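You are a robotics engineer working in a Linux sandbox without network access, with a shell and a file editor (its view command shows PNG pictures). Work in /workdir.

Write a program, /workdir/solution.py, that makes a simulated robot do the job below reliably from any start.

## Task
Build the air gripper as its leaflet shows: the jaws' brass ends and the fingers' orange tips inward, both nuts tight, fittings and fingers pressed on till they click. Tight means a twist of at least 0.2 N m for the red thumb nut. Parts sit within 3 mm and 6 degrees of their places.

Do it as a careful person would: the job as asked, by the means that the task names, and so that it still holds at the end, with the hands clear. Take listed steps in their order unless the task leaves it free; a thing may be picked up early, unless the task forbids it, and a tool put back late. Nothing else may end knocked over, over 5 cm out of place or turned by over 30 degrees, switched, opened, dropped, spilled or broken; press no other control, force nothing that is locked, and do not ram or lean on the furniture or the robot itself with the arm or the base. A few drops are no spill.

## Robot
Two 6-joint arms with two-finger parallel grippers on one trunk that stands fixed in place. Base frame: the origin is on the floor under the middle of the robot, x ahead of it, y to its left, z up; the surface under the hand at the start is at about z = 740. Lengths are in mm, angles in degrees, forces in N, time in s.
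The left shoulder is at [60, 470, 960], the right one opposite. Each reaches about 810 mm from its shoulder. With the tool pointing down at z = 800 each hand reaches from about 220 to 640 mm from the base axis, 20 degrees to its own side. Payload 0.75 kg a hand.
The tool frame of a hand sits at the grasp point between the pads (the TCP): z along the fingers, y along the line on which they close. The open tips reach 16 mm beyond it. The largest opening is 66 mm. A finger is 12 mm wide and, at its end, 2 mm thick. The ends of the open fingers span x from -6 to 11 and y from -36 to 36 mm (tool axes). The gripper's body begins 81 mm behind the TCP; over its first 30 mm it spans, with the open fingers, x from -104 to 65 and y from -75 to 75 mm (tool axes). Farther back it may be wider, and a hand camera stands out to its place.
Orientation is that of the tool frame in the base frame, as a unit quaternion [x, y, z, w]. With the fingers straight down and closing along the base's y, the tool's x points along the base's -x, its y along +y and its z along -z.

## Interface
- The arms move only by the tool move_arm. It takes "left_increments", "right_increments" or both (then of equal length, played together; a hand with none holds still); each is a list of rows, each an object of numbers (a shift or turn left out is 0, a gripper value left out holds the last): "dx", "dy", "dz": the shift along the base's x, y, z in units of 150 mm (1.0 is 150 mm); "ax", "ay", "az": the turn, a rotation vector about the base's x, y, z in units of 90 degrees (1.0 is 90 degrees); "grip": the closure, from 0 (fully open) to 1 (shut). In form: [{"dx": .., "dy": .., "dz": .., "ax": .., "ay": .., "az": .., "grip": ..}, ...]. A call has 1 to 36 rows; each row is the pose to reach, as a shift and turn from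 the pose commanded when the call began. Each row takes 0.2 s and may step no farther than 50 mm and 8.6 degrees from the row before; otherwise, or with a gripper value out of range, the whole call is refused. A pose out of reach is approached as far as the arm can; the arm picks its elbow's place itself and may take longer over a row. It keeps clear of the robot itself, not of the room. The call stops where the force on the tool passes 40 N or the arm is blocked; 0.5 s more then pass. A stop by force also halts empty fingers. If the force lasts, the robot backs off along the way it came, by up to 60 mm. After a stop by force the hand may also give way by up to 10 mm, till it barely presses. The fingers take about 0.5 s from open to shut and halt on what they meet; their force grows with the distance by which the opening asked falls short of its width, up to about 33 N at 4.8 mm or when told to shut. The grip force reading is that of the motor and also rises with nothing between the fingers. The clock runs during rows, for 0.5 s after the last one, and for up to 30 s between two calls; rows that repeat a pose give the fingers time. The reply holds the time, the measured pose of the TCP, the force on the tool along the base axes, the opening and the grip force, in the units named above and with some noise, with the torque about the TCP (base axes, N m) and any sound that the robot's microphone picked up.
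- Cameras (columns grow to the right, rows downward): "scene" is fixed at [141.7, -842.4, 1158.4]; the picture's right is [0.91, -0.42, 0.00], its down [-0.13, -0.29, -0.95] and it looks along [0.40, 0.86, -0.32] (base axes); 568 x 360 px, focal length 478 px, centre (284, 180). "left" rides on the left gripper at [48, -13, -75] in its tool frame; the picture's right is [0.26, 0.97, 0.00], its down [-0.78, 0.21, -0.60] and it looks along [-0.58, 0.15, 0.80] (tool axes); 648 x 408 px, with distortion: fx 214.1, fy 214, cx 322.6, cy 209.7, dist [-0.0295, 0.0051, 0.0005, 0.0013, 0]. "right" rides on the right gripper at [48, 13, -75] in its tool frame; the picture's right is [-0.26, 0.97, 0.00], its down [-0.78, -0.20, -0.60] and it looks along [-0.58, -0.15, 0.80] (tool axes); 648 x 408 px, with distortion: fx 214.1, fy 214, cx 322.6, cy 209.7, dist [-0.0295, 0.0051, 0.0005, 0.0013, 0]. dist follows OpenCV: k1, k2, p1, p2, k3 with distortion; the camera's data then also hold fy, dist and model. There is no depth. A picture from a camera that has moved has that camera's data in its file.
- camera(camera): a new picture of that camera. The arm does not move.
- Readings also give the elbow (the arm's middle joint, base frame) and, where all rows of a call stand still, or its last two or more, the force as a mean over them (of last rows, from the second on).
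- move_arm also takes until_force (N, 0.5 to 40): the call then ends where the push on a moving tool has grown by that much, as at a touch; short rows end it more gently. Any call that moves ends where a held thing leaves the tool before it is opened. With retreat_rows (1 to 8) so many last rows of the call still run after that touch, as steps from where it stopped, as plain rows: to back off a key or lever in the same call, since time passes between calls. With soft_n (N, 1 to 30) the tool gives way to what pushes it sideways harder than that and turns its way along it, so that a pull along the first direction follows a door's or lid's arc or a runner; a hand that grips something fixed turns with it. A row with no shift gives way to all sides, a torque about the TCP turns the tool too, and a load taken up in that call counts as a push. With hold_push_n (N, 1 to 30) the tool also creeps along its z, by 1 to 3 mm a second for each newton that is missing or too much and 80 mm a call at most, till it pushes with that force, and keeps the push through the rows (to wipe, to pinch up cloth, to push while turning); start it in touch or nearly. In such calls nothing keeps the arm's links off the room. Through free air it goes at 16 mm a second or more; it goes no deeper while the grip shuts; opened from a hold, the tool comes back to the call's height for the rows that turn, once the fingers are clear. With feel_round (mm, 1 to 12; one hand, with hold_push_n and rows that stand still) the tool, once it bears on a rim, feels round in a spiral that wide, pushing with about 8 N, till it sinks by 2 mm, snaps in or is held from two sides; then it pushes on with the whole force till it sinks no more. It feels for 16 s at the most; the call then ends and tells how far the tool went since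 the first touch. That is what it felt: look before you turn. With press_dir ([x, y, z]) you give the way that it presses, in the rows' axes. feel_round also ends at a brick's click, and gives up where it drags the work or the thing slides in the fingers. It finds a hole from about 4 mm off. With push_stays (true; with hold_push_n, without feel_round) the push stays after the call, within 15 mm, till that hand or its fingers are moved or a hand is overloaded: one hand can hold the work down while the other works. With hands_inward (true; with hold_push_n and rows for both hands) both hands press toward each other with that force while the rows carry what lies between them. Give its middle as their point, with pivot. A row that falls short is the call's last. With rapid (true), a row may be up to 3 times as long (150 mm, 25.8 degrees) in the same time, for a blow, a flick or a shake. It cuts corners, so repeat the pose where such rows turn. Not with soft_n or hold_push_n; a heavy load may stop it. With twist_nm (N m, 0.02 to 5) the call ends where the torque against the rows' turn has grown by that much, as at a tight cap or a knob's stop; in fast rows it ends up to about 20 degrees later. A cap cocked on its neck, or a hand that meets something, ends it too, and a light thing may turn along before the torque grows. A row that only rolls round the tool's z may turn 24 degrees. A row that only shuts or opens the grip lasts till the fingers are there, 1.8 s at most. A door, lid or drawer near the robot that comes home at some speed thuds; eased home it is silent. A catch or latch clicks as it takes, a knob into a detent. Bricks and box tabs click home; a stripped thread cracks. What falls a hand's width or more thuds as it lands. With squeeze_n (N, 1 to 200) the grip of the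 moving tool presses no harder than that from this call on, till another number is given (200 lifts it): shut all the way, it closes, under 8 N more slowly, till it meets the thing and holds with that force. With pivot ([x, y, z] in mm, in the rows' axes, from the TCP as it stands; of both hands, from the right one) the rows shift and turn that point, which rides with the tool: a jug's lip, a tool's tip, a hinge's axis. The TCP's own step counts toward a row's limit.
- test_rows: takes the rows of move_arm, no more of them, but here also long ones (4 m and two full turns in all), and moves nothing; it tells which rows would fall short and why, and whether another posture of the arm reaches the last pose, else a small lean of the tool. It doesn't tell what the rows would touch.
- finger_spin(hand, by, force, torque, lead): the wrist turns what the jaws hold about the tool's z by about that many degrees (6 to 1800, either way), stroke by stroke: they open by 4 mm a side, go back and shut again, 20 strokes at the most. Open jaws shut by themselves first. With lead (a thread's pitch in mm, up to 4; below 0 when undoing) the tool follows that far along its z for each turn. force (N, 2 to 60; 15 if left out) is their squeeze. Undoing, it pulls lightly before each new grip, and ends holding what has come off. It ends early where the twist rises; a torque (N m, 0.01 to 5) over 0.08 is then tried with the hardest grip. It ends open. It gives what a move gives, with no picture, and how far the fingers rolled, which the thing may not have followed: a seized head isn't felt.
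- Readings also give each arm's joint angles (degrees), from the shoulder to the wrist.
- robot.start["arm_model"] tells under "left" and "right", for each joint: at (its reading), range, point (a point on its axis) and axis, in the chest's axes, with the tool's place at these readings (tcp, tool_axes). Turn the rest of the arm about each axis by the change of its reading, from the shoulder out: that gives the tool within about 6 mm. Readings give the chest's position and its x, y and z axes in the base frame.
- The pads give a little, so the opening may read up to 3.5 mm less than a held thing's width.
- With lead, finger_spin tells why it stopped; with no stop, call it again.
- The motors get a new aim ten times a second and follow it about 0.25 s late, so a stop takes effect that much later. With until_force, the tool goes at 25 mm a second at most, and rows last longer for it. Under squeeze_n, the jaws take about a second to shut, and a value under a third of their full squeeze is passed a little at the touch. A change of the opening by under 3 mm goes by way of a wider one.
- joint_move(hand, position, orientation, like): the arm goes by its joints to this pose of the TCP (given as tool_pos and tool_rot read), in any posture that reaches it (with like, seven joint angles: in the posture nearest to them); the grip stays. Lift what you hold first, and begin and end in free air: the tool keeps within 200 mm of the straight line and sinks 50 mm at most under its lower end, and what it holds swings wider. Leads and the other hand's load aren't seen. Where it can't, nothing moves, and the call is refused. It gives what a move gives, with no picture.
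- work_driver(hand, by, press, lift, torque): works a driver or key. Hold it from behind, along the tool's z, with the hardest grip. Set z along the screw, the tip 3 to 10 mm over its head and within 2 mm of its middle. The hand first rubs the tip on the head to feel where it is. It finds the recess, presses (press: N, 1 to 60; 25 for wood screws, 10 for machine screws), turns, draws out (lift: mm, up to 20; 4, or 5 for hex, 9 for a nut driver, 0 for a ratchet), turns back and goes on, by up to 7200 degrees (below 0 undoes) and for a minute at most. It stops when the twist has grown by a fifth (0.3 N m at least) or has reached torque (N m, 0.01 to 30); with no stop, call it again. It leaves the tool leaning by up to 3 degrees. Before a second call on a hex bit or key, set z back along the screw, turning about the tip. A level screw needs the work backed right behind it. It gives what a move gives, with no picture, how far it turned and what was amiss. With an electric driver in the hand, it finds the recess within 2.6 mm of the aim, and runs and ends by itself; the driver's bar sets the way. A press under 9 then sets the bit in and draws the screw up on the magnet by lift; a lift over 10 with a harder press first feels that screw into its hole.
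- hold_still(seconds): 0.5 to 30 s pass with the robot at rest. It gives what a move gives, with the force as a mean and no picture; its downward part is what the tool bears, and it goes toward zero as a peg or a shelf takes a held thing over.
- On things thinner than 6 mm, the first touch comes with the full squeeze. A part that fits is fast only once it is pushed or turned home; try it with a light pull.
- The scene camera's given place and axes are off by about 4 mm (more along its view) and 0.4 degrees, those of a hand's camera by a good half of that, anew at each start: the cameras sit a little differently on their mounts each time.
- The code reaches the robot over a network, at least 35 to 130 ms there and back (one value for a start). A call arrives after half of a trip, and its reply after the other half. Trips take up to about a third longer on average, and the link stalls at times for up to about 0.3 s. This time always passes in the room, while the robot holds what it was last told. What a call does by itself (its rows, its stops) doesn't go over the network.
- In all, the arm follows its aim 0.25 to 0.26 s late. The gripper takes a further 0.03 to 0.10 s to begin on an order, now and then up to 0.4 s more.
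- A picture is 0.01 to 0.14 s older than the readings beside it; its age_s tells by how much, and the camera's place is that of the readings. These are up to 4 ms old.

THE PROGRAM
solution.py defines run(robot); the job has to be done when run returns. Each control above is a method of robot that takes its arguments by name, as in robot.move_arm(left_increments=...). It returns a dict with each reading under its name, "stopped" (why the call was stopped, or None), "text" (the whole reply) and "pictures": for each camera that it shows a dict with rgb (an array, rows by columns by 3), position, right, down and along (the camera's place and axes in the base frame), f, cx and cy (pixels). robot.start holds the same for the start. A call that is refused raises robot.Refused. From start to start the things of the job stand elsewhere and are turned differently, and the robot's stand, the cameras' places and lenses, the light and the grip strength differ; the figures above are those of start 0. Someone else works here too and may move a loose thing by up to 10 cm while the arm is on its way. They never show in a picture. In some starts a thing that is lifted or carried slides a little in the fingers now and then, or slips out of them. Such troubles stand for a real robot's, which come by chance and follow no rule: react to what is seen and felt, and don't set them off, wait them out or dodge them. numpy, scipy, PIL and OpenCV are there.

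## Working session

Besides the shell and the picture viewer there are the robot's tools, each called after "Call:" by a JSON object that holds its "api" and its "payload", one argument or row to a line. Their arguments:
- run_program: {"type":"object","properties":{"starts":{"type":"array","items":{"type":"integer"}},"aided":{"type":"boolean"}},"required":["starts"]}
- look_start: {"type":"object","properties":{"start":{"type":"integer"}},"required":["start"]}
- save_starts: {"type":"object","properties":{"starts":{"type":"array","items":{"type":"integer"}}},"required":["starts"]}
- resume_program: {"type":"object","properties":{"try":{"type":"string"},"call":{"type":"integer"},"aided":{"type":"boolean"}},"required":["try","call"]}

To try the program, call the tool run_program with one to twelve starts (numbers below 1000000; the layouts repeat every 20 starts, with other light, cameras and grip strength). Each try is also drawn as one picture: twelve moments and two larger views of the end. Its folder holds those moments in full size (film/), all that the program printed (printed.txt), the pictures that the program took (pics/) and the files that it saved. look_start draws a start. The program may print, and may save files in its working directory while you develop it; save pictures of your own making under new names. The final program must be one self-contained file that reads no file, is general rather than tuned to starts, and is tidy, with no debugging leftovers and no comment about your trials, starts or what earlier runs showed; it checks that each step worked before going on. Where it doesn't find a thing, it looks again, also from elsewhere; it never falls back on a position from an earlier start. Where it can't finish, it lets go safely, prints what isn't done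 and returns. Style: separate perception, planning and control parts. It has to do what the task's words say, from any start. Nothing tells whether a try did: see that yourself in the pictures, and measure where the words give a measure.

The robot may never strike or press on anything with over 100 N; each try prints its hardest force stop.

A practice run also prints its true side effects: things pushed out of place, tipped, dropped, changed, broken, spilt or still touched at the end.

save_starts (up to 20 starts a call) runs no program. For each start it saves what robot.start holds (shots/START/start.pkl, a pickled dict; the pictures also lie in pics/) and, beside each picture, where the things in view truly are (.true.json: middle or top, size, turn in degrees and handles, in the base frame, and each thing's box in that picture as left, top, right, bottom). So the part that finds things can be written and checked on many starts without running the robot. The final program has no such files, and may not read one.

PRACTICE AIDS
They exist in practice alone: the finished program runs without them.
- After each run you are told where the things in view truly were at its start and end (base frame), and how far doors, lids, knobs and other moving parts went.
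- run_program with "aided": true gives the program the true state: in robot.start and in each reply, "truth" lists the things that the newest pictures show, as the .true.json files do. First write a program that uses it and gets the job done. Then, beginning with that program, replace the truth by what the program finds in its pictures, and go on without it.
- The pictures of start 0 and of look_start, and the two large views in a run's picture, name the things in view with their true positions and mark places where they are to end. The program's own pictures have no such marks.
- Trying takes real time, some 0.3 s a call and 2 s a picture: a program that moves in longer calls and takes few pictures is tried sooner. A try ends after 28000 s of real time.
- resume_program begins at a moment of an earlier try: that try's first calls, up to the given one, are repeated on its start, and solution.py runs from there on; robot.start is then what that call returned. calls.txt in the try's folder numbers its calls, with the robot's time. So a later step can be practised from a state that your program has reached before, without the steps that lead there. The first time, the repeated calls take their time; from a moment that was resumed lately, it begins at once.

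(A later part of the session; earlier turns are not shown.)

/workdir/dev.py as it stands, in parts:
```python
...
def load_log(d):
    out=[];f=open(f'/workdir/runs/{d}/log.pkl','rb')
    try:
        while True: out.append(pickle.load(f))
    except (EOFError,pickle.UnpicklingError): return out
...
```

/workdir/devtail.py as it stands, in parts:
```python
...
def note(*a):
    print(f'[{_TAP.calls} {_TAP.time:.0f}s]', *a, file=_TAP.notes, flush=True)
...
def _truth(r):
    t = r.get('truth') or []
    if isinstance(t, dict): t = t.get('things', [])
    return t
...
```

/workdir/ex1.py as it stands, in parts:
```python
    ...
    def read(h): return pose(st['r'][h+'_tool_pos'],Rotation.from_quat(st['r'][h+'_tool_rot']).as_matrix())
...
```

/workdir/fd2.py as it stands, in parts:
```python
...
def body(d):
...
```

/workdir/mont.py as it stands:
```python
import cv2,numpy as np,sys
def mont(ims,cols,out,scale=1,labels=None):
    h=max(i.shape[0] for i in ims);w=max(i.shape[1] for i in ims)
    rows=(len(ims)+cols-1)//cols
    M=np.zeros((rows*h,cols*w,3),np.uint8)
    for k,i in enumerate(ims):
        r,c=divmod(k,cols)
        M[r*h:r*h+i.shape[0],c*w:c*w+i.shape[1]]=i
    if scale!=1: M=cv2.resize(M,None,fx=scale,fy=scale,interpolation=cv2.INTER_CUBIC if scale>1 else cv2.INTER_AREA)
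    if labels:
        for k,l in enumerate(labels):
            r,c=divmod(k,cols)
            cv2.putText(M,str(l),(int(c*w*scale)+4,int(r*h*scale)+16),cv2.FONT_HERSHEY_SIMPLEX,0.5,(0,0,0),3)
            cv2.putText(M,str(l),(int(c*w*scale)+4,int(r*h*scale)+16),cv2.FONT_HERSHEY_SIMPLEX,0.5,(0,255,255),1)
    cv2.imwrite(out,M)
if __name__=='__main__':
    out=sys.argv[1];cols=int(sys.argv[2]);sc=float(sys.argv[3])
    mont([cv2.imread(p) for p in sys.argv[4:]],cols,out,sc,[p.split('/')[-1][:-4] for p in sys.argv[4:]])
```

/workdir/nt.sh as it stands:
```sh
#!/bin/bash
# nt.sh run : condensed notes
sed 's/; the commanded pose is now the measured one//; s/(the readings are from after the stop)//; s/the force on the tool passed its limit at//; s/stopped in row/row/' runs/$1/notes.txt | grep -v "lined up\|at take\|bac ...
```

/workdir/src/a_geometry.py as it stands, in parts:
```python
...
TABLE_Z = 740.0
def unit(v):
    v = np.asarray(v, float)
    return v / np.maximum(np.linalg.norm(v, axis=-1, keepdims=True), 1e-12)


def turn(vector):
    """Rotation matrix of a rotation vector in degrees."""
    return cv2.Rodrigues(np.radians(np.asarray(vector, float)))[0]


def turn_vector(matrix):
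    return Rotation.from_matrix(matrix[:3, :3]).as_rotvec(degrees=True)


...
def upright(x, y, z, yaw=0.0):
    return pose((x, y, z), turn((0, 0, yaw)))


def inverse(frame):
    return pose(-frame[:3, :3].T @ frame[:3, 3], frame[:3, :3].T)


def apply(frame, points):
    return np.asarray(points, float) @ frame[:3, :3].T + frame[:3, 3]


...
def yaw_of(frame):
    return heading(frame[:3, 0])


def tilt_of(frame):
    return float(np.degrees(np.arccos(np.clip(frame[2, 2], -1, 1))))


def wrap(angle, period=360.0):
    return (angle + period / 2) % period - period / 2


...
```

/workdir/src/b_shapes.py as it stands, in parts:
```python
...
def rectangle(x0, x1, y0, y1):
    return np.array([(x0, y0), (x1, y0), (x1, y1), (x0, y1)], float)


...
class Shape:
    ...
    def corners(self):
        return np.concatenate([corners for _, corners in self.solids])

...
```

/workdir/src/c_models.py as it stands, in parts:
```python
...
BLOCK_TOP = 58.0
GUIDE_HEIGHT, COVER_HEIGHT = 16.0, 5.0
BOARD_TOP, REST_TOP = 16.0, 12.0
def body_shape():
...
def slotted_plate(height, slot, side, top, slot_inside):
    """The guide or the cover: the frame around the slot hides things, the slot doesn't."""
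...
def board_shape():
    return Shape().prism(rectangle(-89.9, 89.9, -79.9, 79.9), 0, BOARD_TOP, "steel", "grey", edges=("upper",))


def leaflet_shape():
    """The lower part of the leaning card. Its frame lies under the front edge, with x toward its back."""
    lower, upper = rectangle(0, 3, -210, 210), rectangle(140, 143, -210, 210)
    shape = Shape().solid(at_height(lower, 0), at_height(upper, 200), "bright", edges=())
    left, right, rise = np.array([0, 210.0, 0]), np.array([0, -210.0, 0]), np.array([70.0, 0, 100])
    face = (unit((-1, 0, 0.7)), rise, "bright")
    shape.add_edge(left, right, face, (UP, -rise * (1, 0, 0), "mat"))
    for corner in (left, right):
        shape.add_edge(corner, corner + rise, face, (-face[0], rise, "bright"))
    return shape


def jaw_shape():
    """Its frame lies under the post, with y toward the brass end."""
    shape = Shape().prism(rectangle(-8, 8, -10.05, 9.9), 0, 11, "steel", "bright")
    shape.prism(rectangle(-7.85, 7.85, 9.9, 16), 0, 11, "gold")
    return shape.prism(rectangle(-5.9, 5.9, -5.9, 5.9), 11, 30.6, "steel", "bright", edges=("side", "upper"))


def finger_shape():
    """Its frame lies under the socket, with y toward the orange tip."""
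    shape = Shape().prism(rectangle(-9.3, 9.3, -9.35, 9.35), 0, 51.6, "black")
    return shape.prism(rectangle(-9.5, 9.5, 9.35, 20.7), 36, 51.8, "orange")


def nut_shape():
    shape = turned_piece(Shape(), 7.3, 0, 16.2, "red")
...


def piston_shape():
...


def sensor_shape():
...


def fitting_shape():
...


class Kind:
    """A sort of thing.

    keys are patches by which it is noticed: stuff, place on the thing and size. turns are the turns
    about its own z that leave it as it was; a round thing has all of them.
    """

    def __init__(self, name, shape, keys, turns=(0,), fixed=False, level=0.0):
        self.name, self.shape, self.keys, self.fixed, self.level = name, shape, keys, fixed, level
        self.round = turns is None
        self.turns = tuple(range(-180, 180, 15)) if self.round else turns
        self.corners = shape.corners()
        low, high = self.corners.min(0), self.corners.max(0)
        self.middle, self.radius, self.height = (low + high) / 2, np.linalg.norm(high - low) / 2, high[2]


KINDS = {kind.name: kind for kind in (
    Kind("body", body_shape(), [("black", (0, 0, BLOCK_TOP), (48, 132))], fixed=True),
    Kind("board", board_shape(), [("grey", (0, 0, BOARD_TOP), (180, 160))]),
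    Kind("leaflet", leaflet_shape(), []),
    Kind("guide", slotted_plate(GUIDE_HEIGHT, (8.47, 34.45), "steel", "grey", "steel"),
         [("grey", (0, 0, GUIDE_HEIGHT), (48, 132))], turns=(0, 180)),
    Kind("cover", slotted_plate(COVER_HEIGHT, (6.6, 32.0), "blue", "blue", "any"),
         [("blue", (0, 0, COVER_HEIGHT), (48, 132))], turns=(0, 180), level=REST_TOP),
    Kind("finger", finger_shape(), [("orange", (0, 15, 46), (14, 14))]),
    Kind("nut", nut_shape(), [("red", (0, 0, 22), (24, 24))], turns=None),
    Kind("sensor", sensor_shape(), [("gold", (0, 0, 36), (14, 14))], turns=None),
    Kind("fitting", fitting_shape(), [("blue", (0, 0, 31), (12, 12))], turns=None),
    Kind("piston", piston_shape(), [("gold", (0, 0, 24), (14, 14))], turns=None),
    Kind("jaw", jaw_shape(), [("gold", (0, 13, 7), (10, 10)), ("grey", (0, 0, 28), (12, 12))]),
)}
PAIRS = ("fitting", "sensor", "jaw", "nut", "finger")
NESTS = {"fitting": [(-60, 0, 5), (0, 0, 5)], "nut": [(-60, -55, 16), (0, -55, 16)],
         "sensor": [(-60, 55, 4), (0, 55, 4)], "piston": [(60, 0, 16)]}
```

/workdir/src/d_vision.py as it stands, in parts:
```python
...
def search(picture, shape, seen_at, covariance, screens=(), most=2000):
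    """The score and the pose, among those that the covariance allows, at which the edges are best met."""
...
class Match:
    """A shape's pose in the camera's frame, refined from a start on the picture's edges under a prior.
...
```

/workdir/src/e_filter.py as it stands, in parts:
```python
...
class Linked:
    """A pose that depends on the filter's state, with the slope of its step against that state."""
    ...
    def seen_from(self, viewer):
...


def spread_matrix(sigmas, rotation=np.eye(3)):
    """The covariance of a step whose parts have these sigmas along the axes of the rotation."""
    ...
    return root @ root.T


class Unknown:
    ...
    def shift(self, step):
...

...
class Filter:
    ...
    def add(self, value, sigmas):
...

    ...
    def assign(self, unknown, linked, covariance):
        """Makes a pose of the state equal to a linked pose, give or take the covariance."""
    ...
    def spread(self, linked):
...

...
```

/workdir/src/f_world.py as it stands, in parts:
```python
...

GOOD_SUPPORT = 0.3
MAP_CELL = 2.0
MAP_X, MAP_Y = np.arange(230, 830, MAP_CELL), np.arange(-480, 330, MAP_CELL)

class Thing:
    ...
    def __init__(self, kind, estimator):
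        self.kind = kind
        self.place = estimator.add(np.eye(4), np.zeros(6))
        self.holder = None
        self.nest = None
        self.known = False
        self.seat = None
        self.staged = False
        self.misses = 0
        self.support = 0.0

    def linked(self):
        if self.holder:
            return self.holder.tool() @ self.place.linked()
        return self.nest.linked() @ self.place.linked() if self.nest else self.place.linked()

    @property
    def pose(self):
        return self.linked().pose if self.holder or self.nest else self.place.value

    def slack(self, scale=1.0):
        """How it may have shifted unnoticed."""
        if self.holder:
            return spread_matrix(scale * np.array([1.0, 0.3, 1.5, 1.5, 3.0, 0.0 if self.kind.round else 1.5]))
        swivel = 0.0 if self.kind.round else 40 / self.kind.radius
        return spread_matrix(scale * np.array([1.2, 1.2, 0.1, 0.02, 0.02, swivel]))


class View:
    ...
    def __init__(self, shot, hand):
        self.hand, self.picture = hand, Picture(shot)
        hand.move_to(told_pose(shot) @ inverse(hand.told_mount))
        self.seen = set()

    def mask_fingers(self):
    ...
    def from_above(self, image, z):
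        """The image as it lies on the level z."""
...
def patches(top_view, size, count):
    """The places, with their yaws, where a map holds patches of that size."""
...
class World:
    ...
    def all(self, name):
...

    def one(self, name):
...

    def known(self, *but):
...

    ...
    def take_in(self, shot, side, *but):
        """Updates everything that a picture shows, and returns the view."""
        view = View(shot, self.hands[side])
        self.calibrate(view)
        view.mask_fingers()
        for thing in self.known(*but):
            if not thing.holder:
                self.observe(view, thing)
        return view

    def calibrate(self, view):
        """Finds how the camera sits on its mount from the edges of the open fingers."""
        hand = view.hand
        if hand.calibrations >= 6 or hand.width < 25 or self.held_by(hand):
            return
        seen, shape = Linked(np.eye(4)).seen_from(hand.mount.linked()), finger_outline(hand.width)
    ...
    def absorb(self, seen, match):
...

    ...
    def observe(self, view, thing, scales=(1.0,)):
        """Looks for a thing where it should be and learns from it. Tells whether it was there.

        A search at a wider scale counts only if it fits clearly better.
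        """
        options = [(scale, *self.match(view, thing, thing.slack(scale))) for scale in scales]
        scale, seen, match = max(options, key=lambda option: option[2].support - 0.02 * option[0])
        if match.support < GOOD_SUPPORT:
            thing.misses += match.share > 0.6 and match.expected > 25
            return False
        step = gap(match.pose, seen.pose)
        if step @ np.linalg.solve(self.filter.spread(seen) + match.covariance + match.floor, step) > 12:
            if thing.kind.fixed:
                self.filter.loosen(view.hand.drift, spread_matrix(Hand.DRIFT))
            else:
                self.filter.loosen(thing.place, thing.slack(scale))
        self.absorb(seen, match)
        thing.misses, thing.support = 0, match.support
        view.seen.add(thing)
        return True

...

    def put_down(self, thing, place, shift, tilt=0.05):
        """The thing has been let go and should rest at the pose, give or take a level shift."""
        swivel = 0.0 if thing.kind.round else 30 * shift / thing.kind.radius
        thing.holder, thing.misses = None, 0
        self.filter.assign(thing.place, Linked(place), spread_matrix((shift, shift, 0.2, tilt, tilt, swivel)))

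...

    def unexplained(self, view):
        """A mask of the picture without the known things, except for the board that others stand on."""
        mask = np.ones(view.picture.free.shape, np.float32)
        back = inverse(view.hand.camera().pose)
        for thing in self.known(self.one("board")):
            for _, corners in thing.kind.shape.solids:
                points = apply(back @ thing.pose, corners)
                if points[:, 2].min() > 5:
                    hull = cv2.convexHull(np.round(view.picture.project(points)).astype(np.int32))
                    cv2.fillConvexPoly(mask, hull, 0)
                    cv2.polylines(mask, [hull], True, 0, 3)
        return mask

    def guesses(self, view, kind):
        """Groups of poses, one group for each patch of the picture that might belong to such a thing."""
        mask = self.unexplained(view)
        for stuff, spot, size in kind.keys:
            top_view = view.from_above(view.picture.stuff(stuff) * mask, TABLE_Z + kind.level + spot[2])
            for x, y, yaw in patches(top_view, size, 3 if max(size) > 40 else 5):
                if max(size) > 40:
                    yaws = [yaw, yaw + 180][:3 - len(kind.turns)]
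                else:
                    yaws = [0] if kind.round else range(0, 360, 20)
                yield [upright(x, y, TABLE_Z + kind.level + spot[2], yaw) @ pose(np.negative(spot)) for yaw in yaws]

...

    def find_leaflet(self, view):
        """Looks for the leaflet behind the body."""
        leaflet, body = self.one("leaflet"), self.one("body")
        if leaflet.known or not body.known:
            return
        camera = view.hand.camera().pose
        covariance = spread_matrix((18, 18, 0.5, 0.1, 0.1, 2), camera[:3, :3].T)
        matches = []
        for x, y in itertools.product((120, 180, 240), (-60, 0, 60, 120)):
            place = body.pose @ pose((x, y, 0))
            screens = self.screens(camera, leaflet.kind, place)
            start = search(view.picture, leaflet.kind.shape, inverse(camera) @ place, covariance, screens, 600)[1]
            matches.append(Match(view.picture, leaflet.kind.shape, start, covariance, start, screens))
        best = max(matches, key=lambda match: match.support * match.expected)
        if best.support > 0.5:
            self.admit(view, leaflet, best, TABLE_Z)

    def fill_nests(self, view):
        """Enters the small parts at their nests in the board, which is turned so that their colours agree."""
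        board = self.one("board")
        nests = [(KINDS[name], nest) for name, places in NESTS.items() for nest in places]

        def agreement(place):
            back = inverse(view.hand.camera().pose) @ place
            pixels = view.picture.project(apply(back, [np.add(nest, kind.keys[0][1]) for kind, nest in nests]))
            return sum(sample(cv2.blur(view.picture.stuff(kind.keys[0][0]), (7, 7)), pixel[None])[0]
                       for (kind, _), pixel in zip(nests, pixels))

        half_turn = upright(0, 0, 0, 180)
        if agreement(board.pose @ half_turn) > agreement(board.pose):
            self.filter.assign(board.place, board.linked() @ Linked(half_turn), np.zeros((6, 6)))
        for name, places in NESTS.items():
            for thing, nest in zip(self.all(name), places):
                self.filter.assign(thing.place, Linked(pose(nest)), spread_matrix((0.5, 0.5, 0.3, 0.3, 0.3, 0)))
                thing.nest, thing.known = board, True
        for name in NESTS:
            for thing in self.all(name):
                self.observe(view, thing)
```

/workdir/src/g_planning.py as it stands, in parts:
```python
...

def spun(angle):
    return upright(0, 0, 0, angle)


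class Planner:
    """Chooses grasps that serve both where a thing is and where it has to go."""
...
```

```bash
cd /workdir && cat > t17.py <<'E'
exec(open('/workdir/dev.py').read())
for d in sys.argv[1:]:
    ev=[(l[3],_truth(l[2]),l[2].get('right_grasp_force'),l[2].get('right_grip_width')) for l in load_log(d)[1:]]
    for y in (-174,-66):
        tr=[]
        for c,T,f,w in ev:
            for t in T:
                if 'nut' in t['name'] and abs(t['centre'][0]-525)<5 and abs(t['centre'][1]-y)<5 and t['centre'][2]<852:
                    if not tr or tr[-1][1:]!=(t['yaw'],t['centre'][2]): tr.append((c,t['yaw'],t['centre'][2]))
        if not tr: continue
        cum=[0]
        for a,b in zip(tr,tr[1:]): cum.append(cum[-1]+((a[1]-b[1]+40)%360-40))
        print(d,y,' '.join(f"{c}:{int(u)}/{z:.0f}" for (c,_,z),u in zip(tr,cum)))
E
python3 t17.py 014_start0 014_start4 014_start5 015_start109 015_start119; tail -5 runs/015_start119/calls.txt; cat runs/015_start119/printed.txt
```

```text
014_start0 -66 17:0/846 19:0/848 20:2/840 21:42/840 22:41/840 23:133/840 24:133/839 25:251/839 27:369/839 28:370/839 29:488/838 31:602/838 33:710/837 34:711/837 35:825/837 37:945/837 39:1063/836 41:1182/836 43:1297/835 44:1298/835 45:1418/835 47:1529/835 49:1639/834 51:1756/834 53:1870/833 55:1993/833 56:1994/833 57:2110/833 59:2162/832 148:2160/832 149:2158/832 150:2156/832 151:2153/832 152:2150/832 153:2144/833 154:2148/832 155:2152/832 156:2154/832 157:2157/832 158:2160/832 159:2162/832 182:2160/832 184:2162/832
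014_start4 -174 21:0/851 23:-1/846 24:0/843 25:-1/841 26:159/839 30:314/839 31:458/838 34:613/838 35:757/837 38:914/837 39:1057/836 42:1214/836 43:1357/835 46:1514/835 47:1658/834 50:1814/834 51:1958/833 54:2106/833 58:2107/833 59:2111/833 60:2114/833 61:2117/833 62:2120/833 63:2123/833 64:2126/833 65:2129/833 66:2131/833 67:2134/833 70:2136/833 71:2138/833 72:2140/833 73:2143/833 74:2145/832 75:2148/832 76:2150/832 77:2153/832 78:2155/832 79:2158/832 80:2160/832 84:2159/832 85:2160/832 89:2159/832 90:2160/832 91:2159/832 97:2157/832 98:2155/832 99:2154/832 100:2150/832 101:2148/833 102:2141/833 103:2142/833 104:2145/833 105:2147/833 106:2149/832 107:2151/832 108:2153/832 109:2155/832 110:2157/832 111:2160/832 120:2159/832 125:2158/832 126:2157/832 127:2154/832 128:2153/832 129:2150/832 130:2146/832 131:2140/833 132:2141/833 133:2144/833 134:2147/832 135:2149/832 136:2152/832 137:2154/832 138:2157/832 139:2160/832 147:2159/832 148:2160/832 149:2159/832 154:2158/832 155:2155/832 156:2153/832 157:2152/832 158:2148/833 159:2145/833 160:2139/833 161:2142/833 162:2146/833 163:2149/833 164:2151/833 165:2154/832 166:2157/832 167:2159/832 168:2160/832 178:2159/832 184:2158/832 185:2156/832 186:2154/832 187:2151/832 188:2148/832 189:2141/833 190:2142/833 191:2144/833 192:2146/832 193:2148/832 194:2150/832 195:2152/832 196:2155/832 197:2157/832 198:2160/832 204:2159/832 206:2160/832 207:2159/832
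014_start5 -174 30:0/848 32:0/845 33:1/840 34:160/839 38:316/839 39:460/838 43:613/838 44:757/837 47:913/837 48:1057/836 49:1058/836 51:1215/836 52:1358/835 55:1513/835 56:1657/834 59:1814/834 60:1958/833 63:2105/833 67:2106/833 68:2109/833 69:2112/833 70:2115/833 71:2118/833 72:2121/833 73:2124/833 74:2127/833 75:2129/833 76:2132/833 77:2134/833 78:2135/833 79:2136/833 80:2137/833 81:2139/833 82:2141/833 83:2144/833 84:2145/833 85:2147/833 86:2148/833 87:2150/832 88:2150/833 89:2150/832 90:2151/832 91:2153/832 92:2155/832 97:2157/832 98:2160/832 99:2161/832 100:2160/832 113:2161/832 129:2160/832 141:2161/832 158:2160/832 170:2161/832 174:2160/832 176:2161/832 187:2160/832 199:2161/832 213:2160/832 214:2161/832 216:2160/832
015_start109 -174 298:0/849 300:0/844 301:0/840 302:48/840 311:206/839 312:343/839 315:505/838 316:643/838 319:805/837 320:943/837 321:944/837 323:1106/836 324:1243/836 325:1244/836 327:1405/835 328:1543/835 331:1705/834 332:1843/834 335:2006/833 336:2143/833 340:2165/832 341:2164/832 342:2165/832 343:2167/832 344:2170/832 349:2173/832 350:2176/832 351:2179/832 352:2182/832 353:2185/832 355:2186/832 362:2187/832
015_start109 -66 375:0/848 377:0/843 378:0/840 379:47/840 387:164/839 389:278/839 391:392/839 393:502/838 395:614/838 397:730/837 399:846/837 401:958/837 403:1066/836 405:1182/836 407:1297/835 409:1408/835 411:1516/835 413:1633/834 415:1750/834 417:1863/833 419:1969/833 421:2083/833 423:2178/832 430:2179/832 435:2180/832 436:2183/832 437:2184/832 438:2185/832 446:2186/832 454:2187/832
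015_start119 -174 290:0/848 292:0/844 294:0/842 295:-1/840 296:47/840 305:207/839 306:343/839 307:344/839 309:502/838 310:640/838 313:799/837 314:936/837 317:1094/836 318:1230/836 321:1386/835 322:1516/835 323:1515/835 325:1677/834 326:1813/834 327:1814/834 329:1975/833 330:2112/833 334:2169/832 338:2170/832 343:2173/832 344:2175/832 345:2177/832 346:2178/832 354:2179/832 361:2180/832
015_start119 -66 375:0/848 377:0/845 378:1/840 379:50/840 387:144/839 389:235/839 391:323/839 393:417/839 395:511/838 397:607/838 399:707/837 401:803/837 402:804/837 403:893/837 405:984/837 407:1079/836 409:1174/836 411:1272/836 412:1273/836 413:1370/835 415:1464/835 417:1554/835 419:1645/834 421:1734/834 423:1824/834 425:1915/833 427:2006/833 429:2103/833 431:2164/832 434:2167/832 435:2171/832 436:2173/832 443:2174/832 444:2177/832 445:2178/832 446:2179/832 458:2180/832 468:2181/832 481:2182/832 486:2183/832 496:2184/832 516:2185/832 550:2186/832 579:2187/832
637 1170.7 s move_arm
638 1171.7 s move_arm
639 1173.3 s move_arm
640 1173.3 s camera
641 1179.0 s move_arm
```

```bash
cd /workdir && for r in 014_start0 014_start4 014_start5; do grep "PLAN" runs/$r/notes.txt | cut -c1-100; done; sed -n '/^def _experiment/,$p' runs/014_start4/solution.py; ./nt.sh 014_start4 | sed -n '/^\[58 /,/^\[112 /p' | cut -c1-170 | head -70
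```

```text
[8 21s] PLAN nut right lean 16 yaw -128 seat 17
[12 38s] PLAN nut right lean 0 yaw -127 seat 0
[8 22s] PLAN nut left lean 5 yaw 144 [330. -50.] 6
[20 49s] PLAN nut right lean 0 yaw -121 seat 0
def _experiment(job, plan):
    job.survey()
    far = abs(_TAP.start['right_tool_pos'][0] - 314.1) < 0.5
    try: job.fill(job.seats[10 if far else 9])
    except Unfinished: pass
```

```bash
cd /workdir && cp -r src old/src_015 && cat src/b_shapes.py src/d_vision.py
```

```text
# ======================================================================================
# Perception: shapes
# ======================================================================================

STUFFS = ("any", "mat", "grey", "black", "steel", "bright", "blue", "red", "orange", "gold", "dim")
EDGE_SPACING = 2.0


def rectangle(x0, x1, y0, y1):
    return np.array([(x0, y0), (x1, y0), (x1, y1), (x0, y1)], float)


def circle(radius, x=0.0, y=0.0, corners=24):
    angles = np.arange(corners) * 2 * np.pi / corners
    radius = radius * 2 / (1 + np.cos(np.pi / corners))
    return np.c_[x + radius * np.cos(angles), y + radius * np.sin(angles)]


def at_height(outline, z):
    return np.c_[outline, np.full(len(outline), float(z))]


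class Shape:
    """A rigid thing made of convex solids and flat markings, with sample points on its edges.

    An edge sample has two faces, each with a normal, a direction into the face and a stuff.
    """

    def __init__(self):
        self.solids = []
        self.rows = []
        self.table = None

    def add_edge(self, start, end, first, second, smooth=False):
        """first and second are (normal, a point inside the face, stuff)."""
        length = np.linalg.norm(end - start)
        count = max(1, int(round(length / EDGE_SPACING)))
        tangent = (end - start) / length
        faces = []
        for normal, inside, stuff in (first, second):
            inward = inside - start
            faces += [*normal, *unit(inward - (inward @ tangent) * tangent), STUFFS.index(stuff)]
        for k in range(count):
            point = start + (k + 0.5) / count * (end - start)
            self.rows.append([*point, *tangent, length / count, smooth, *faces])
        self.table = None

    def solid(self, lower, upper, side, top=None, edges=("upper", "side", "lower"), rounded=False):
        """The convex solid between two anticlockwise outlines in space. A rounded top shows only as an outline."""
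        count = len(lower)
        caps = {"lower": (-UP, lower.mean(0), side), "upper": (UP, upper.mean(0), top or side)}
        walls = []
        for k in range(count):
            quad = np.array([lower[k], lower[(k + 1) % count], upper[(k + 1) % count], upper[k]])
            walls.append((unit(np.cross(quad[2] - quad[0], quad[3] - quad[1])), quad.mean(0), side))
        for k in range(count):
            for name, outline in (("lower", lower), ("upper", upper)):
                if name in edges:
                    self.add_edge(outline[k], outline[(k + 1) % count], caps[name], walls[k], rounded and name == "upper")
            if "side" in edges:
                self.add_edge(lower[k], upper[k], walls[k - 1], walls[k], smooth=count > 8)
        planes = np.array([[*normal, normal @ point] for normal, point, _ in [*walls, *caps.values()]])
        self.solids.append((planes, np.r_[lower, upper]))
        return self

    def prism(self, outline, z0, z1, side, top=None, **options):
        return self.solid(at_height(outline, z0), at_height(outline, z1), side, top, **options)

    def mark(self, outline, z, inside, outside):
        """The rim of a hole or a patch on a face that looks up."""
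        points = at_height(outline, z)
        middle = points.mean(0)
        for start, end in zip(points, np.roll(points, -1, 0)):
            self.add_edge(start, end, (UP, middle, inside), (UP, start + end - middle, outside))
        return self

    def include(self, other, place, edges=True):
        """Adds another shape at a pose; without edges it only hides what is behind it."""
        rotation = place[:3, :3]
        for planes, corners in other.solids:
            normals = planes[:, :3] @ rotation.T
            self.solids.append((np.c_[normals, planes[:, 3] + normals @ place[:3, 3]], apply(place, corners)))
        if edges:
            rows = np.array(other.rows)
            for first in (0, 3, 8, 11, 15, 18):
                rows[:, first:first + 3] = rows[:, first:first + 3] @ rotation.T
            rows[:, :3] += place[:3, 3]
            self.rows += rows.tolist()
            self.table = None
        return self

    def corners(self):
        return np.concatenate([corners for _, corners in self.solids])

    def hides(self, points, eye):
        """Which of the points lie behind a solid when seen from the eye."""
        rays = eye - points
        starts = points + 0.25 * unit(rays)
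        hidden = np.zeros(len(points), bool)
        for planes, _ in self.solids:
            outside = starts @ planes[:, :3].T - planes[:, 3] + 0.03
            slope = rays @ planes[:, :3].T
            with np.errstate(divide="ignore", invalid="ignore"):
                crossing = -outside / slope
            enter = np.where(slope < 0, crossing, 0).max(1).clip(0)
            leave = np.where(slope >= 0, crossing, 1).min(1)
            hidden |= enter < leave
        return hidden

    def facing(self, eye):
        """Edge samples that show from the eye: index, direction into the near face and the two stuffs.

        The second stuff is negative where it is the background, which should differ from the first.
        """
        if self.table is None:
            self.table = np.array(self.rows)
        table = self.table
        rays = unit(eye - table[:, :3])
        first, second = (rays * table[:, 8:11]).sum(1), (rays * table[:, 15:18]).sum(1)
        smooth = table[:, 7] > 0
        shown = np.where(smooth, first * second < 0, np.maximum(first, second) > 0.08)
        index = np.flatnonzero(shown)
        index = index[~self.hides(table[index, :3], eye)]
        swap = (second > first)[index]
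        near = np.where(swap[:, None], table[index, 15:22], table[index, 8:15])
        far = np.where(swap, table[index, 14], table[index, 21])
        outline = np.minimum(first, second)[index] < 0.08
        across = unit(np.cross(table[index, 3:6], rays[index]))
        inward = np.where(smooth[index, None], -table[index, 8:11] - table[index, 15:18], near[:, 3:6])
        sign = (across * inward).sum(1)
        stuff = near[:, 6].astype(int)
        return index, across * np.sign(sign)[:, None], stuff, np.where(outline, -stuff, far).astype(int)


# ======================================================================================
# Perception: pictures and fitting
# ======================================================================================

MAT_COLOUR = np.array([100.0, 130.0, 105.0])


def soft(value, threshold, width):
    """A soft step from 0 to 1 where the value passes the threshold."""
    return np.clip(0.5 + (value - threshold) / (2 * width), 0, 1)


def sample(image, pixels, interpolation=cv2.INTER_LINEAR):
    flat = np.ascontiguousarray(pixels, np.float32).reshape(-1, pixels.shape[-2], 2)
    values = cv2.remap(image, flat, None, interpolation, borderMode=cv2.BORDER_REPLICATE)
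    return values.reshape(pixels.shape[:-1] + image.shape[2:])


def told_pose(shot):
    return pose(shot["position"], Rotation.from_matrix(np.c_[shot["right"], shot["down"], shot["along"]]).as_matrix())


class Picture:
    """A picture with its lens, its colours balanced on the green mat and sorted into stuffs."""

    def __init__(self, shot):
        self.focal = np.array([shot["f"], shot.get("fy", shot["f"])], float)
        self.centre = np.array([shot["cx"], shot["cy"]], float) - 0.5
        self.distortion = np.array(shot.get("dist", np.zeros(5)), float)
        self.rgb = self.balanced(np.asarray(shot["rgb"], np.float32))
        self.size = np.array(self.rgb.shape[1::-1])
        self.free = np.ones(self.rgb.shape[:2], np.uint8)
        self.stuffs = self.sorted_colours()
        self.slopes = {}

    @staticmethod
    def balanced(rgb):
        logs = np.log(cv2.blur(rgb, (5, 5))[::3, ::3].reshape(-1, 3) + 4)
        colour = np.c_[logs[:, 0] - logs[:, 1], logs[:, 2] - logs[:, 1]]
        green = (colour.sum(1) < -0.24) & (np.abs(colour[:, 0] - colour[:, 1]) < 0.55) & (logs[:, 1] > 3.9)
        if green.sum() < 100:
            return rgb
        green &= np.abs(colour - np.median(colour[green], 0)).max(1) < 0.1
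        return rgb * (MAT_COLOUR / (np.exp(np.median(logs[green], 0)) - 4)).astype(np.float32)

    def sorted_colours(self):
        logs = np.log(cv2.GaussianBlur(self.rgb, (0, 0), 0.6) + 6)
        redness, warmth = logs[..., 0] - logs[..., 1], logs[..., 0] - logs[..., 2]
        light = logs.mean(2) - np.log(MAT_COLOUR + 6).mean()
        plain = soft(-np.abs(warmth), -0.5, 0.15) * soft(-redness, -0.35, 0.1)
        maps = {
            "any": np.ones_like(light),
            "mat": plain * soft(-redness, 0.13, 0.05),
            "grey": plain * soft(redness, -0.13, 0.05) * soft(light, -0.75, 0.2),
            "black": plain * soft(-light, 0.3, 0.2) * np.maximum(soft(redness, -0.17, 0.05), soft(-light, 0.9, 0.2)),
            "steel": plain,
            "bright": plain * soft(redness, -0.15, 0.06) * soft(light, -0.45, 0.25),
            "blue": soft(-warmth, 0.5, 0.15),
            "red": soft(redness, 0.6, 0.15) * soft(redness - 0.62 * warmth, 0.0, 0.1),
            "orange": soft(warmth, 0.8, 0.2) * soft(redness - 0.22 * warmth, 0, 0.08) * soft(0.6 * warmth - redness, 0, 0.1),
            "gold": soft(warmth, 0.55, 0.2) * soft(0.29 * warmth - redness, 0, 0.08),
            "dim": soft(-light, 0.1, 0.4),
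        }
        return np.stack([maps[name] for name in STUFFS]).astype(np.float32)

    def stuff(self, name):
        return self.stuffs[STUFFS.index(name)] * self.free

    def project(self, points):
        """Pixels of points in the camera's frame."""
        flat = points[..., :2] / np.maximum(points[..., 2:], 1.0)
        k1, k2, p1, p2, _ = self.distortion
        x, y = flat[..., 0], flat[..., 1]
        r2 = np.minimum(x * x + y * y, 5.0)
        grow = 1 + k1 * r2 + k2 * r2 * r2
        bent = np.stack([x * grow + 2 * p1 * x * y + p2 * (r2 + 2 * x * x),
                         y * grow + p1 * (r2 + 2 * y * y) + 2 * p2 * x * y], -1)
        return bent * self.focal + self.centre

    def pixel_slopes(self, points):
        """How the pixels move with the points, (n, 2, 3)."""
        base = self.project(points)
        return np.stack([(self.project(points + 0.01 * axis) - base) / 0.01 for axis in np.eye(3)], -1)

    def rays(self, pixels):
        lens = np.array([[self.focal[0], 0, self.centre[0]], [0, self.focal[1], self.centre[1]], [0, 0, 1]])
        flat = cv2.undistortPoints(np.asarray(pixels, float).reshape(-1, 1, 2), lens, self.distortion)[:, 0]
        return np.c_[flat, np.ones(len(flat))]

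    def on_level(self, camera, pixels, z):
        """Where the rays of the pixels meet the level z."""
        rays = self.rays(pixels) @ camera[:3, :3].T
        return camera[:3, 3] + rays * ((z - camera[2, 3]) / np.minimum(rays[:, 2], -1e-3))[:, None]

    def cover(self, hulls, margin):
        """Marks the convex hulls of point sets in the camera's frame as not to be looked at."""
        for points in hulls:
            hull = cv2.convexHull(np.round(self.project(points)).astype(np.int32))
            cv2.fillConvexPoly(self.free, hull, 0)
            cv2.polylines(self.free, [hull], True, 0, 2 * margin)

    def is_free(self, pixels):
        inside = ((pixels > 3) & (pixels < self.size - 4)).all(-1)
        spots = np.clip(np.round(pixels).astype(int), 0, self.size - 1)
        return inside & (self.free[spots[..., 1], spots[..., 0]] > 0)

    def likeness(self, stuffs, pixels):
        """How well the pixels (m, n, 2) look like the n stuffs; a negative stuff means any other."""
        spots = np.clip(np.round(pixels).astype(int), 0, self.size - 1)
        value = self.stuffs[np.abs(stuffs), spots[..., 1], spots[..., 0]]
        telling = ~np.isin(-stuffs, (STUFFS.index("steel"), STUFFS.index("dim")))
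        return np.where(stuffs >= 0, 0.1 + 0.9 * value, 1 - 0.7 * value * telling)

    def sides_agree(self, edges, pixels, offsets):
        inner, outer = (np.max([self.likeness(stuffs, pixels + sign * offset * edges.normal) for offset in offsets], 0)
                        for sign, stuffs in ((-1, edges.inner), (1, edges.outer)))
        return inner * outer

    def edge_strength(self, edges, pixels, blur):
        """Coarse evidence, from 0 to 1, for the edges at the pixels (m, n, 2)."""
        if blur not in self.slopes:
            smooth = cv2.GaussianBlur(self.rgb, (0, 0), blur)
            scale = blur / (smooth.mean(2, keepdims=True) + 30)
            dy, dx = (np.gradient(smooth, axis=axis) * scale for axis in (0, 1))
            self.slopes[blur] = np.dstack([(dx * dx).sum(2), 2 * (dx * dy).sum(2), (dy * dy).sum(2)])
        nx, ny = edges.normal[..., 0], edges.normal[..., 1]
        slope = np.sqrt((sample(self.slopes[blur], pixels) * np.stack([nx * nx, nx * ny, ny * ny], -1)).sum(-1).clip(0))
        return slope / (slope + 0.12) * self.sides_agree(edges, pixels, [1.8 + 0.45 * blur])

    def edge_peaks(self, edges, reach):
        """Offsets along each edge's normal, within reach, at which there is an edge, and their scores."""
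        steps = np.arange(-reach - 1.5, reach + 1.51, 0.5)
        lines = edges.pixel + steps[:, None, None] * edges.normal
        along = edges.normal[:, ::-1] * (1, -1)
        profile = sum(sample(self.rgb, lines + shift * along, cv2.INTER_CUBIC) for shift in (-0.8, 0, 0.8)) / 3
        slope = np.linalg.norm(ndimage.gaussian_filter1d(profile, 1.1, axis=0, order=1), axis=-1) * 2
        before, here, after = slope[1:-3], slope[2:-2], slope[3:-1]
        peak = (here > before) & (here >= after)
        offsets = steps[2:-2, None] + np.where(peak, 0.25 * (before - after) / np.minimum(before + after - 2 * here, -1e-6), 0)
        contrast = here / (profile[2:-2].mean(-1) + 30)
        scores = contrast ** 2 / (contrast ** 2 + 0.07 ** 2) * (0.6 + 0.4 * contrast / (contrast + 0.3))
        return offsets, scores * peak * self.sides_agree(edges, lines[2:-2], (1.6, 2.8)) * self.is_free(lines[2:-2])


class Edges:
    """The edge samples of a shape that a picture should show, for a pose of the shape in the camera's frame."""

    def __init__(self, picture, shape, seen_at, screens=(), most=700):
        eye = inverse(seen_at)[:3, 3]
        index, inward, inner, outer = shape.facing(eye)
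        table = shape.table[index]
        points = apply(seen_at, table[:, :3])
        keep = picture.is_free(picture.project(points)) & (points[:, 2] > 20)
        for other, other_at in screens:
            back = inverse(other_at)
            keep[keep] = ~other.hides(apply(back, points[keep]), back[:3, 3])
        self.share = keep.sum() / max(len(keep), 1)
        keep = np.flatnonzero(keep)
        stride = len(keep) // most + 1
        keep = keep[::stride]
        self.local, self.inner, self.outer = table[keep, :3], inner[keep], outer[keep]
        points = points[keep]
        slopes = picture.pixel_slopes(points) @ seen_at[:3, :3]
        along = np.einsum("nij,nj->ni", slopes, table[keep, 3:6])
        normal = unit(along[:, ::-1] * (1, -1))
        into = (np.einsum("nij,nj->ni", slopes, inward[keep]) * normal).sum(1)
        self.normal = normal * np.where(into > 0, -1, 1)[:, None]
        self.pixel = picture.project(points)
        self.weight = np.minimum(np.linalg.norm(along, axis=1) * table[keep, 6] * stride / 3, 1)
        crease = (self.outer >= 0) & ((table[keep, 8:11] * table[keep, 15:18]).sum(1) < 0.9)
        self.weight *= np.where(crease, 0.5, 1.0)

    def __len__(self):
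        return len(self.local)

    def motion(self, picture, seen_at):
        """How far each edge lies from its first place, along its normal, and how that grows with a step."""
        points = apply(seen_at, self.local)
        slope = np.einsum("ni,nij->nj", self.normal, picture.pixel_slopes(points))
        lever = np.radians(np.cross(points - seen_at[:3, 3], slope))
        return ((picture.project(points) - self.pixel) * self.normal).sum(1), np.c_[slope, lever]


def search(picture, shape, seen_at, covariance, screens=(), most=2000):
    """The score and the pose, among those that the covariance allows, at which the edges are best met."""
    edges = Edges(picture, shape, seen_at, screens, most=220)
    if len(edges) < 6:
        return 0.0, seen_at
    root = np.linalg.cholesky(covariance + 1e-6 * np.eye(6))
    motion = edges.motion(picture, seen_at)[1] @ root
    values, vectors = np.linalg.eigh(motion.T @ motion / len(edges))
    pixels_per_sigma = np.sqrt(2 * values.clip(1e-9))
    apart = 1.5
    while np.prod(2 * (2.6 * pixels_per_sigma // apart) + 1) > most:
        apart *= 1.15
    counts = 2.6 * pixels_per_sigma // apart
    grid = np.array(list(itertools.product(*(np.arange(-n, n + 1) for n in counts)))) * apart / pixels_per_sigma
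    grid = grid[(grid ** 2).sum(1) < 10]
    directions = root @ vectors
    steps = grid @ directions.T
    rotations = Rotation.from_rotvec(steps[:, 3:], degrees=True).as_matrix() @ seen_at[:3, :3]
    pixels = picture.project(edges.local @ rotations.transpose(0, 2, 1) + (seen_at[:3, 3] + steps[:, :3])[:, None])
    blur = 1.1 * 1.5 ** round(np.log(apart / 1.5) / np.log(1.5))
    strength = np.where(picture.is_free(pixels), picture.edge_strength(edges, pixels, blur), 0.12)
    scores = strength @ edges.weight / (edges.weight.sum() + 2) * (1 - 0.012 * (grid ** 2).sum(1))
    best = nudged(seen_at, steps[scores.argmax()])
    if apart < 2:
        return scores.max(), best
    narrow = directions * np.minimum(0.45 * apart / pixels_per_sigma, 1)
    return search(picture, shape, best, narrow @ narrow.T, screens, most)


class Match:
    """A shape's pose in the camera's frame, refined from a start on the picture's edges under a prior.

    support is the share of the expected edges that were found, share is how much of the shape is in view.
    """

    def __init__(self, picture, shape, prior, covariance, start, screens=(), reaches=(3, 2, 1.5), noise=0.8):
        self.pose, self.support, self.expected, self.share = start, 0.0, 0.0, 0.0
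        stiffness = np.linalg.inv(covariance + 1e-6 * np.eye(6))
        for reach in reaches:
            edges = Edges(picture, shape, self.pose, screens)
            if len(edges) < 6:
                self.support = 0.0
                return
            offsets, scores = picture.edge_peaks(edges, reach)
            for width in (0.7 * reach, 0.5 * reach, 0.4 * reach):
                moved, rows = edges.motion(picture, self.pose)
                merits = scores * np.exp(-0.5 * ((offsets - moved) / width) ** 2)
                chosen = merits.argmax(0), np.arange(len(edges))
                weight = merits[chosen] * edges.weight
                self.information = (rows.T * weight) @ rows / noise ** 2
                pull = rows.T @ (weight * (offsets[chosen] - moved)) / noise ** 2
                step = np.linalg.solve(self.information + stiffness, pull + stiffness @ gap(prior, self.pose))
                self.pose = nudged(self.pose, step)
            self.pull = pull - self.information @ step
            self.expected, self.share = edges.weight.sum(), edges.share
            self.support = weight.sum() / (self.expected + 1)
        self.covariance = np.linalg.inv(self.information + stiffness)
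        self.floor = self.model_error(picture, apply(self.pose, edges.local), weight + 1e-6)

    def model_error(self, picture, points, weight):
        """The covariance of what blur and the shape's own errors add, however many edges are seen."""
        middle = weight @ points / weight.sum()
        radius = np.sqrt(weight @ ((points - middle) ** 2).sum(1) / weight.sum()) + 1
        distance = np.linalg.norm(middle)
        error = 0.1 + 0.15 * distance / picture.focal[0]
        floor = np.zeros((6, 6))
        floor[:3, :3] = error ** 2 * (np.eye(3) + np.outer(middle, middle) / radius ** 2)
        floor[3:, 3:] = (0.3 + np.degrees(1.5 * error / radius)) ** 2 * np.eye(3)
        carry = carry_over(self.pose[:3, 3] - middle)
        return carry @ floor @ carry.T
```

```bash
cd /workdir && python3 - <<'E'
import re
def sub(path, old, new, count=1):
    s=open(path).read()
    assert s.count(old)>=1, (path, old)
    assert count!=1 or s.count(old)==1, (path, old, s.count(old))
    open(path,'w').write(s.replace(old,new))
A='src/a_geometry.py'
sub(A,'''def wrap(angle''','''def lies(frame):
    """Whether a thing at this pose has fallen over."""
    return tilt_of(frame) > 30


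def spun(angle):
    return upright(0, 0, 0, angle)


def levelled(frame, rest):
    """The resting pose, slid and swivelled on its level to where the frame is."""
    swivel = turn_vector(frame[:3, :3] @ rest[:3, :3].T)[2]
    return pose((*frame[:2, 3], rest[2, 3]), turn((0, 0, swivel)) @ rest[:3, :3])


def apart(first, second):
    """The level distance between two poses."""
    return float(np.linalg.norm(first[:2, 3] - second[:2, 3]))


def wrap(angle''')
C='src/c_models.py'
sub(C,'''    """The lower part of the leaning card. Its frame lies under the front edge, with x toward its back."""
    lower, upper = rectangle(0, 3, -210, 210), rectangle(140, 143, -210, 210)''','''    """The lower part of the leaning card, with room at its sides. Its frame lies under the front edge."""
    lower, upper = rectangle(0, 3, -218, 218), rectangle(140, 143, -218, 218)''')
s=open(C).read()
i=s.index('class Kind:');j=s.index('PAIRS = ')
s=s[:i]+'''class Kind:
    """A sort of thing.

    keys are patches by which it is noticed: stuff, place on the thing and size. turns are the turns
    about its own z that leave it as it was; a round thing has all of them. falls are the tilts, about x
    and y, at which it can lie when it has fallen over.
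    """

    def __init__(self, name, shape, keys, turns=(0,), falls=(), fixed=False, levels=(0.0,)):
        self.name, self.shape, self.keys, self.fixed, self.levels = name, shape, keys, fixed, levels
        self.round = turns is None
        self.turns = tuple(range(-180, 180, 15)) if self.round else turns
        self.corners = shape.corners()
        low, high = self.corners.min(0), self.corners.max(0)
        self.middle, self.radius = (low + high) / 2, np.linalg.norm(high - low) / 2
        self.rests = [self.resting(turn((x, y, 0))) for x, y in ((0, 0), *falls)]

    def resting(self, rotation):
        """Its pose, so turned, on the level z = 0 with its middle over the origin."""
        return pose((*-(rotation @ self.middle)[:2], -(self.corners @ rotation[2]).min()), rotation)

    def play(self, place, shift, swivel, axes=np.eye(3)):
        """The covariance of its pose where it rests; lying, it can also rock."""
        if lies(place):
            return spread_matrix((shift, shift, 1.0, 2.5, 2.5, swivel), axes)
        return spread_matrix((shift, shift, 0.2, 0.05, 0.05, 0.0 if self.round else swivel), axes)


KINDS = {kind.name: kind for kind in (
    Kind("body", body_shape(), [("black", (0, 0, BLOCK_TOP), (48, 132))], fixed=True),
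    Kind("board", board_shape(), [("grey", (0, 0, BOARD_TOP), (180, 160))], turns=(0, 180)),
    Kind("leaflet", leaflet_shape(), []),
    Kind("guide", slotted_plate(GUIDE_HEIGHT, (8.47, 34.45), "steel", "grey", "steel"),
         [("grey", (0, 0, GUIDE_HEIGHT), (48, 132))], turns=(0, 180)),
    Kind("cover", slotted_plate(COVER_HEIGHT, (6.6, 32.0), "blue", "blue", "any"),
         [("blue", (0, 0, COVER_HEIGHT), (48, 132))], turns=(0, 180), levels=(REST_TOP, 0.0)),
    Kind("finger", finger_shape(), [("orange", (0, 15, 46), (14, 14))],
         falls=((0, 90), (0, -90), (90, 0), (-72.5, 0), (0, 180))),
    Kind("nut", nut_shape(), [("red", (0, 0, 22), (24, 24))], turns=None, falls=((0, 72), (0, 90), (0, 180))),
    Kind("sensor", sensor_shape(), [("gold", (0, 0, 36), (14, 14))], turns=None, falls=((0, 87), (0, 180))),
    Kind("fitting", fitting_shape(), [("blue", (0, 0, 31), (12, 12))], turns=None, falls=((0, 90), (0, 180))),
    Kind("piston", piston_shape(), [("gold", (0, 0, 24), (14, 14))], turns=None, falls=((0, 111), (0, 90))),
    Kind("jaw", jaw_shape(), [("gold", (0, 13, 7), (10, 10)), ("grey", (0, 0, 28), (12, 12))],
         falls=((0, 93), (0, -93), (96, 0), (-90, 0), (-117, 0))),
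)}
'''+s[j:]
open(C,'w').write(s)

F='src/f_world.py'
sub(F,'GOOD_SUPPORT = 0.3\n','GOOD_SUPPORT = 0.3\nFARTHEST_STRAY = 220.0\n')
sub(F,'''        self.known = False
        self.seat = None
        self.staged = False
        self.misses = 0
        self.support = 0.0
''','''        self.seat = None
        self.known = self.met = self.sought = self.staged = False
        self.hints = []
        self.misses = 0
        self.support = 0.0  # dev
''')
sub(F,'''    def slack(self, scale=1.0):''','''    @property
    def loose(self):
        return bool(self.kind.keys) and not (self.kind.fixed or self.holder or self.nest or self.seat)

    def slack(self, scale=1.0):''')
sub(F,'''        swivel = 0.0 if self.kind.round else 40 / self.kind.radius
        return spread_matrix(scale * np.array([1.2, 1.2, 0.1, 0.02, 0.02, swivel]))
''','''        return self.kind.play(self.pose, 1.2 * scale, 40 / self.kind.radius * scale)
''')
sub(F,'''        self.seen = set()
''','''        self.seen, self.missed = set(), set()
''')
sub(F,'''            if not thing.holder:
                self.observe(view, thing)
        return view
''','''            if not thing.holder:
                self.observe(view, thing)
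        for thing in self.known():
            if thing in view.missed and thing.loose:
                self.find(view, thing.kind.name, thorough=True)
                if thing.misses > 2:
                    self.lose(thing)
        return view
''')
sub(F,'''            thing.misses += match.share > 0.6 and match.expected > 25
            return False
''','''            if match.share > 0.6 and match.expected > 25:
                thing.misses += 1
                view.missed.add(thing.nest or thing)
            return False
''')
sub(F,'''        thing.misses, thing.support = 0, match.support
''','''        thing.misses = 0
        thing.support = match.support  # dev
''')
s=open(F).read()
i=s.index('    def put_down(');j=s.index('    def unexplained(')
s=s[:i]+'''    def put_down(self, thing, place, shift):
        """The thing has been let go and should rest at the pose, give or take a level shift."""
        thing.holder, thing.misses = None, 0
        self.filter.assign(thing.place, Linked(place), thing.kind.play(place, shift, 30 * shift / thing.kind.radius))

    def lose(self, thing, *hints):
        """The thing isn't where it was believed to be. The hints are poses where it may have ended."""
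        note("LOST", thing.kind.name, thing.pose[:3, 3])  # dev
        self.filter.assign(thing.place, Linked(thing.pose), np.zeros((6, 6)))
        thing.holder = thing.nest = thing.seat = None
        thing.known = thing.sought = thing.staged = False
        thing.hints = list(hints)

'''+s[j:]
i=s.index('    def guesses(');j=s.index('    def find_leaflet(')
s=s[:i]+'''    def on_board(self, x, y):
        board = self.one("board")
        return board.known and (np.abs(apply(inverse(board.pose), (x, y, 0))) < board.kind.corners.max(0))[:2].all()

    def guesses(self, view, kind, thorough):
        """Groups of poses, one group for each patch of the picture that might belong to such a thing."""
        mask = self.unexplained(view)
        small = len(kind.rests) > 1
        levels = (*kind.levels, BOARD_TOP) if thorough and small else kind.levels
        for rest, level, (stuff, spot, size) in itertools.product(kind.rests[:None if thorough else 1], levels, kind.keys):
            spot = apply(rest, spot)
            height = TABLE_Z + level + spot[2]
            top_view = view.from_above(view.picture.stuff(stuff) * mask, height)
            for x, y, yaw in patches(top_view, size, 5 if small else 3):
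                if not small:
                    yaws = [yaw, yaw + 180][:3 - len(kind.turns)]
                elif self.on_board(x, y) != (level == BOARD_TOP):
                    continue
                else:
                    yaws = [0] if kind.round and abs(rest[2, 2]) > 0.9 else range(0, 360, 20)
                yield [upright(x, y, height, yaw) @ pose(-spot) @ rest for yaw in yaws]

    def nests_for(self, name):
        board = self.one("board")
        return [board.pose @ spun(angle) @ pose(nest)
                for nest in NESTS.get(name, ()) for angle in board.kind.turns if board.known]

    def trial(self, view, kind, places):
        """The best match among some rough poses at one height, as (merit, match, resting pose)."""
        camera = view.hand.camera()
        rough = kind.play(places[0], 2.5 + 0.04 * kind.radius, 4.0 if kind.radius > 40 else 6.0, camera.pose[:3, :3].T)
        screens = self.screens(camera.pose, kind, places[0])
        starts = []
        for place in places:
            seen = Linked(place).seen_from(camera)
            covariance = self.filter.spread(seen)
            keep_depth = np.outer(*[np.r_[unit(seen.pose[:3, 3]), 0, 0, 0]] * 2)
            keep_depth[3:, 3:] = np.eye(3)
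            covariance = rough + keep_depth @ covariance @ keep_depth
            starts.append((*search(view.picture, kind.shape, seen.pose, covariance, screens, 700), covariance, place))
        starts.sort(key=lambda start: -start[0])
        match, rest = max(((Match(view.picture, kind.shape, start, covariance, start, screens), place)
                           for _, start, covariance, place in starts[:3]), key=lambda option: option[0].support)
        eye, found = camera.pose[:3, 3], camera.pose @ match.pose
        ray = found[:3, 3] - eye
        merit = match.support - 0.002 * abs(found[2, 3] - rest[2, 3]) - 0.02 * lies(rest)
        found[:3, 3] = eye + ray * (rest[2, 3] - eye[2]) / min(ray[2], -1.0)
        return merit * (match.share > 0.45), match, levelled(found, rest)

    def find(self, view, name, thorough=False):
        """Looks all over the picture for the things of a kind that aren't known or have just been missed.

        A thorough look also expects them fallen over, on the board, in its nests or where hinted.
        """
        kind = KINDS[name]
        missing = [thing for thing in self.all(name) if not thing.known or thing in view.missed and thing.loose]
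        if not missing:
            return
        hints = [*self.nests_for(name), *(hint for thing in missing for hint in thing.hints)] if thorough else []
        groups = [*self.guesses(view, kind, thorough), *([hint] for hint in hints)]
        for merit, match, place in sorted((self.trial(view, kind, group) for group in groups), key=lambda trial: -trial[0]):
            if merit < GOOD_SUPPORT + 0.04:
                break
            middle = apply(place, kind.middle)
            taken = any(np.linalg.norm(middle - apply(other.pose, other.kind.middle)) < min(other.kind.radius, 15)
                        for other in self.known(*missing))
            near = [thing for thing in missing if not thing.met or apart(thing.pose, place) < FARTHEST_STRAY]
            if near and not taken:
                thing = min(near, key=lambda thing: apart(thing.pose, place))
                missing.remove(thing)
                self.admit(view, thing, match, place)
                if thorough: note("FOUND", name, thing.known, round(merit, 2), thing.pose[:3, 3], round(yaw_of(thing.pose)), round(tilt_of(thing.pose)))  # dev

    def admit(self, view, thing, match, place):
        """Enters a thing that was just found resting at a pose."""
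        before = thing.pose
        self.filter.assign(thing.place, Linked(place), thing.kind.play(place, 30.0, 15.0))
        self.absorb(thing.linked().seen_from(view.hand.camera()), match)
        view.missed.discard(thing)
        thing.known, thing.staged = self.observe(view, thing), False
        if thing.kind.name == "board":
            if thing.met and thing.pose[:3, 0] @ before[:3, 0] < 0:
                self.turn_board()
            elif thing.known and not thing.met:
                self.fill_nests(view)
        thing.met |= thing.known

    def turn_board(self):
        board = self.one("board")
        self.filter.assign(board.place, board.linked() @ Linked(spun(180)), np.zeros((6, 6)))

'''+s[j:]
open(F,'w').write(s)
sub(F,'self.admit(view, leaflet, best, TABLE_Z)','self.admit(view, leaflet, best, levelled(camera @ best.pose, body.pose))')
sub(F,'''        half_turn = upright(0, 0, 0, 180)
        if agreement(board.pose @ half_turn) > agreement(board.pose):
            self.filter.assign(board.place, board.linked() @ Linked(half_turn), np.zeros((6, 6)))
''','''        if agreement(board.pose @ spun(180)) > agreement(board.pose):
            self.turn_board()
''')
sub(F,'thing.nest, thing.known = board, True','thing.nest, thing.known, thing.met = board, True, True')
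sub('src/g_planning.py','''def spun(angle):
    return upright(0, 0, 0, angle)


''','')
E
grep -n "height" src/*.py | grep "kind.height"; grep -n "wrap(\|on_level\|def rays\|\.rays(" src/*.py
```

```text
src/g_planning.py:232:        return self.thing.kind.height - self.hold.point[2] + 8
src/a_geometry.py:103:def wrap(angle, period=360.0):
src/d_vision.py:87:    def rays(self, pixels):
src/d_vision.py:92:    def on_level(self, camera, pixels, z):
src/d_vision.py:94:        rays = self.rays(pixels) @ camera[:3, :3].T
```

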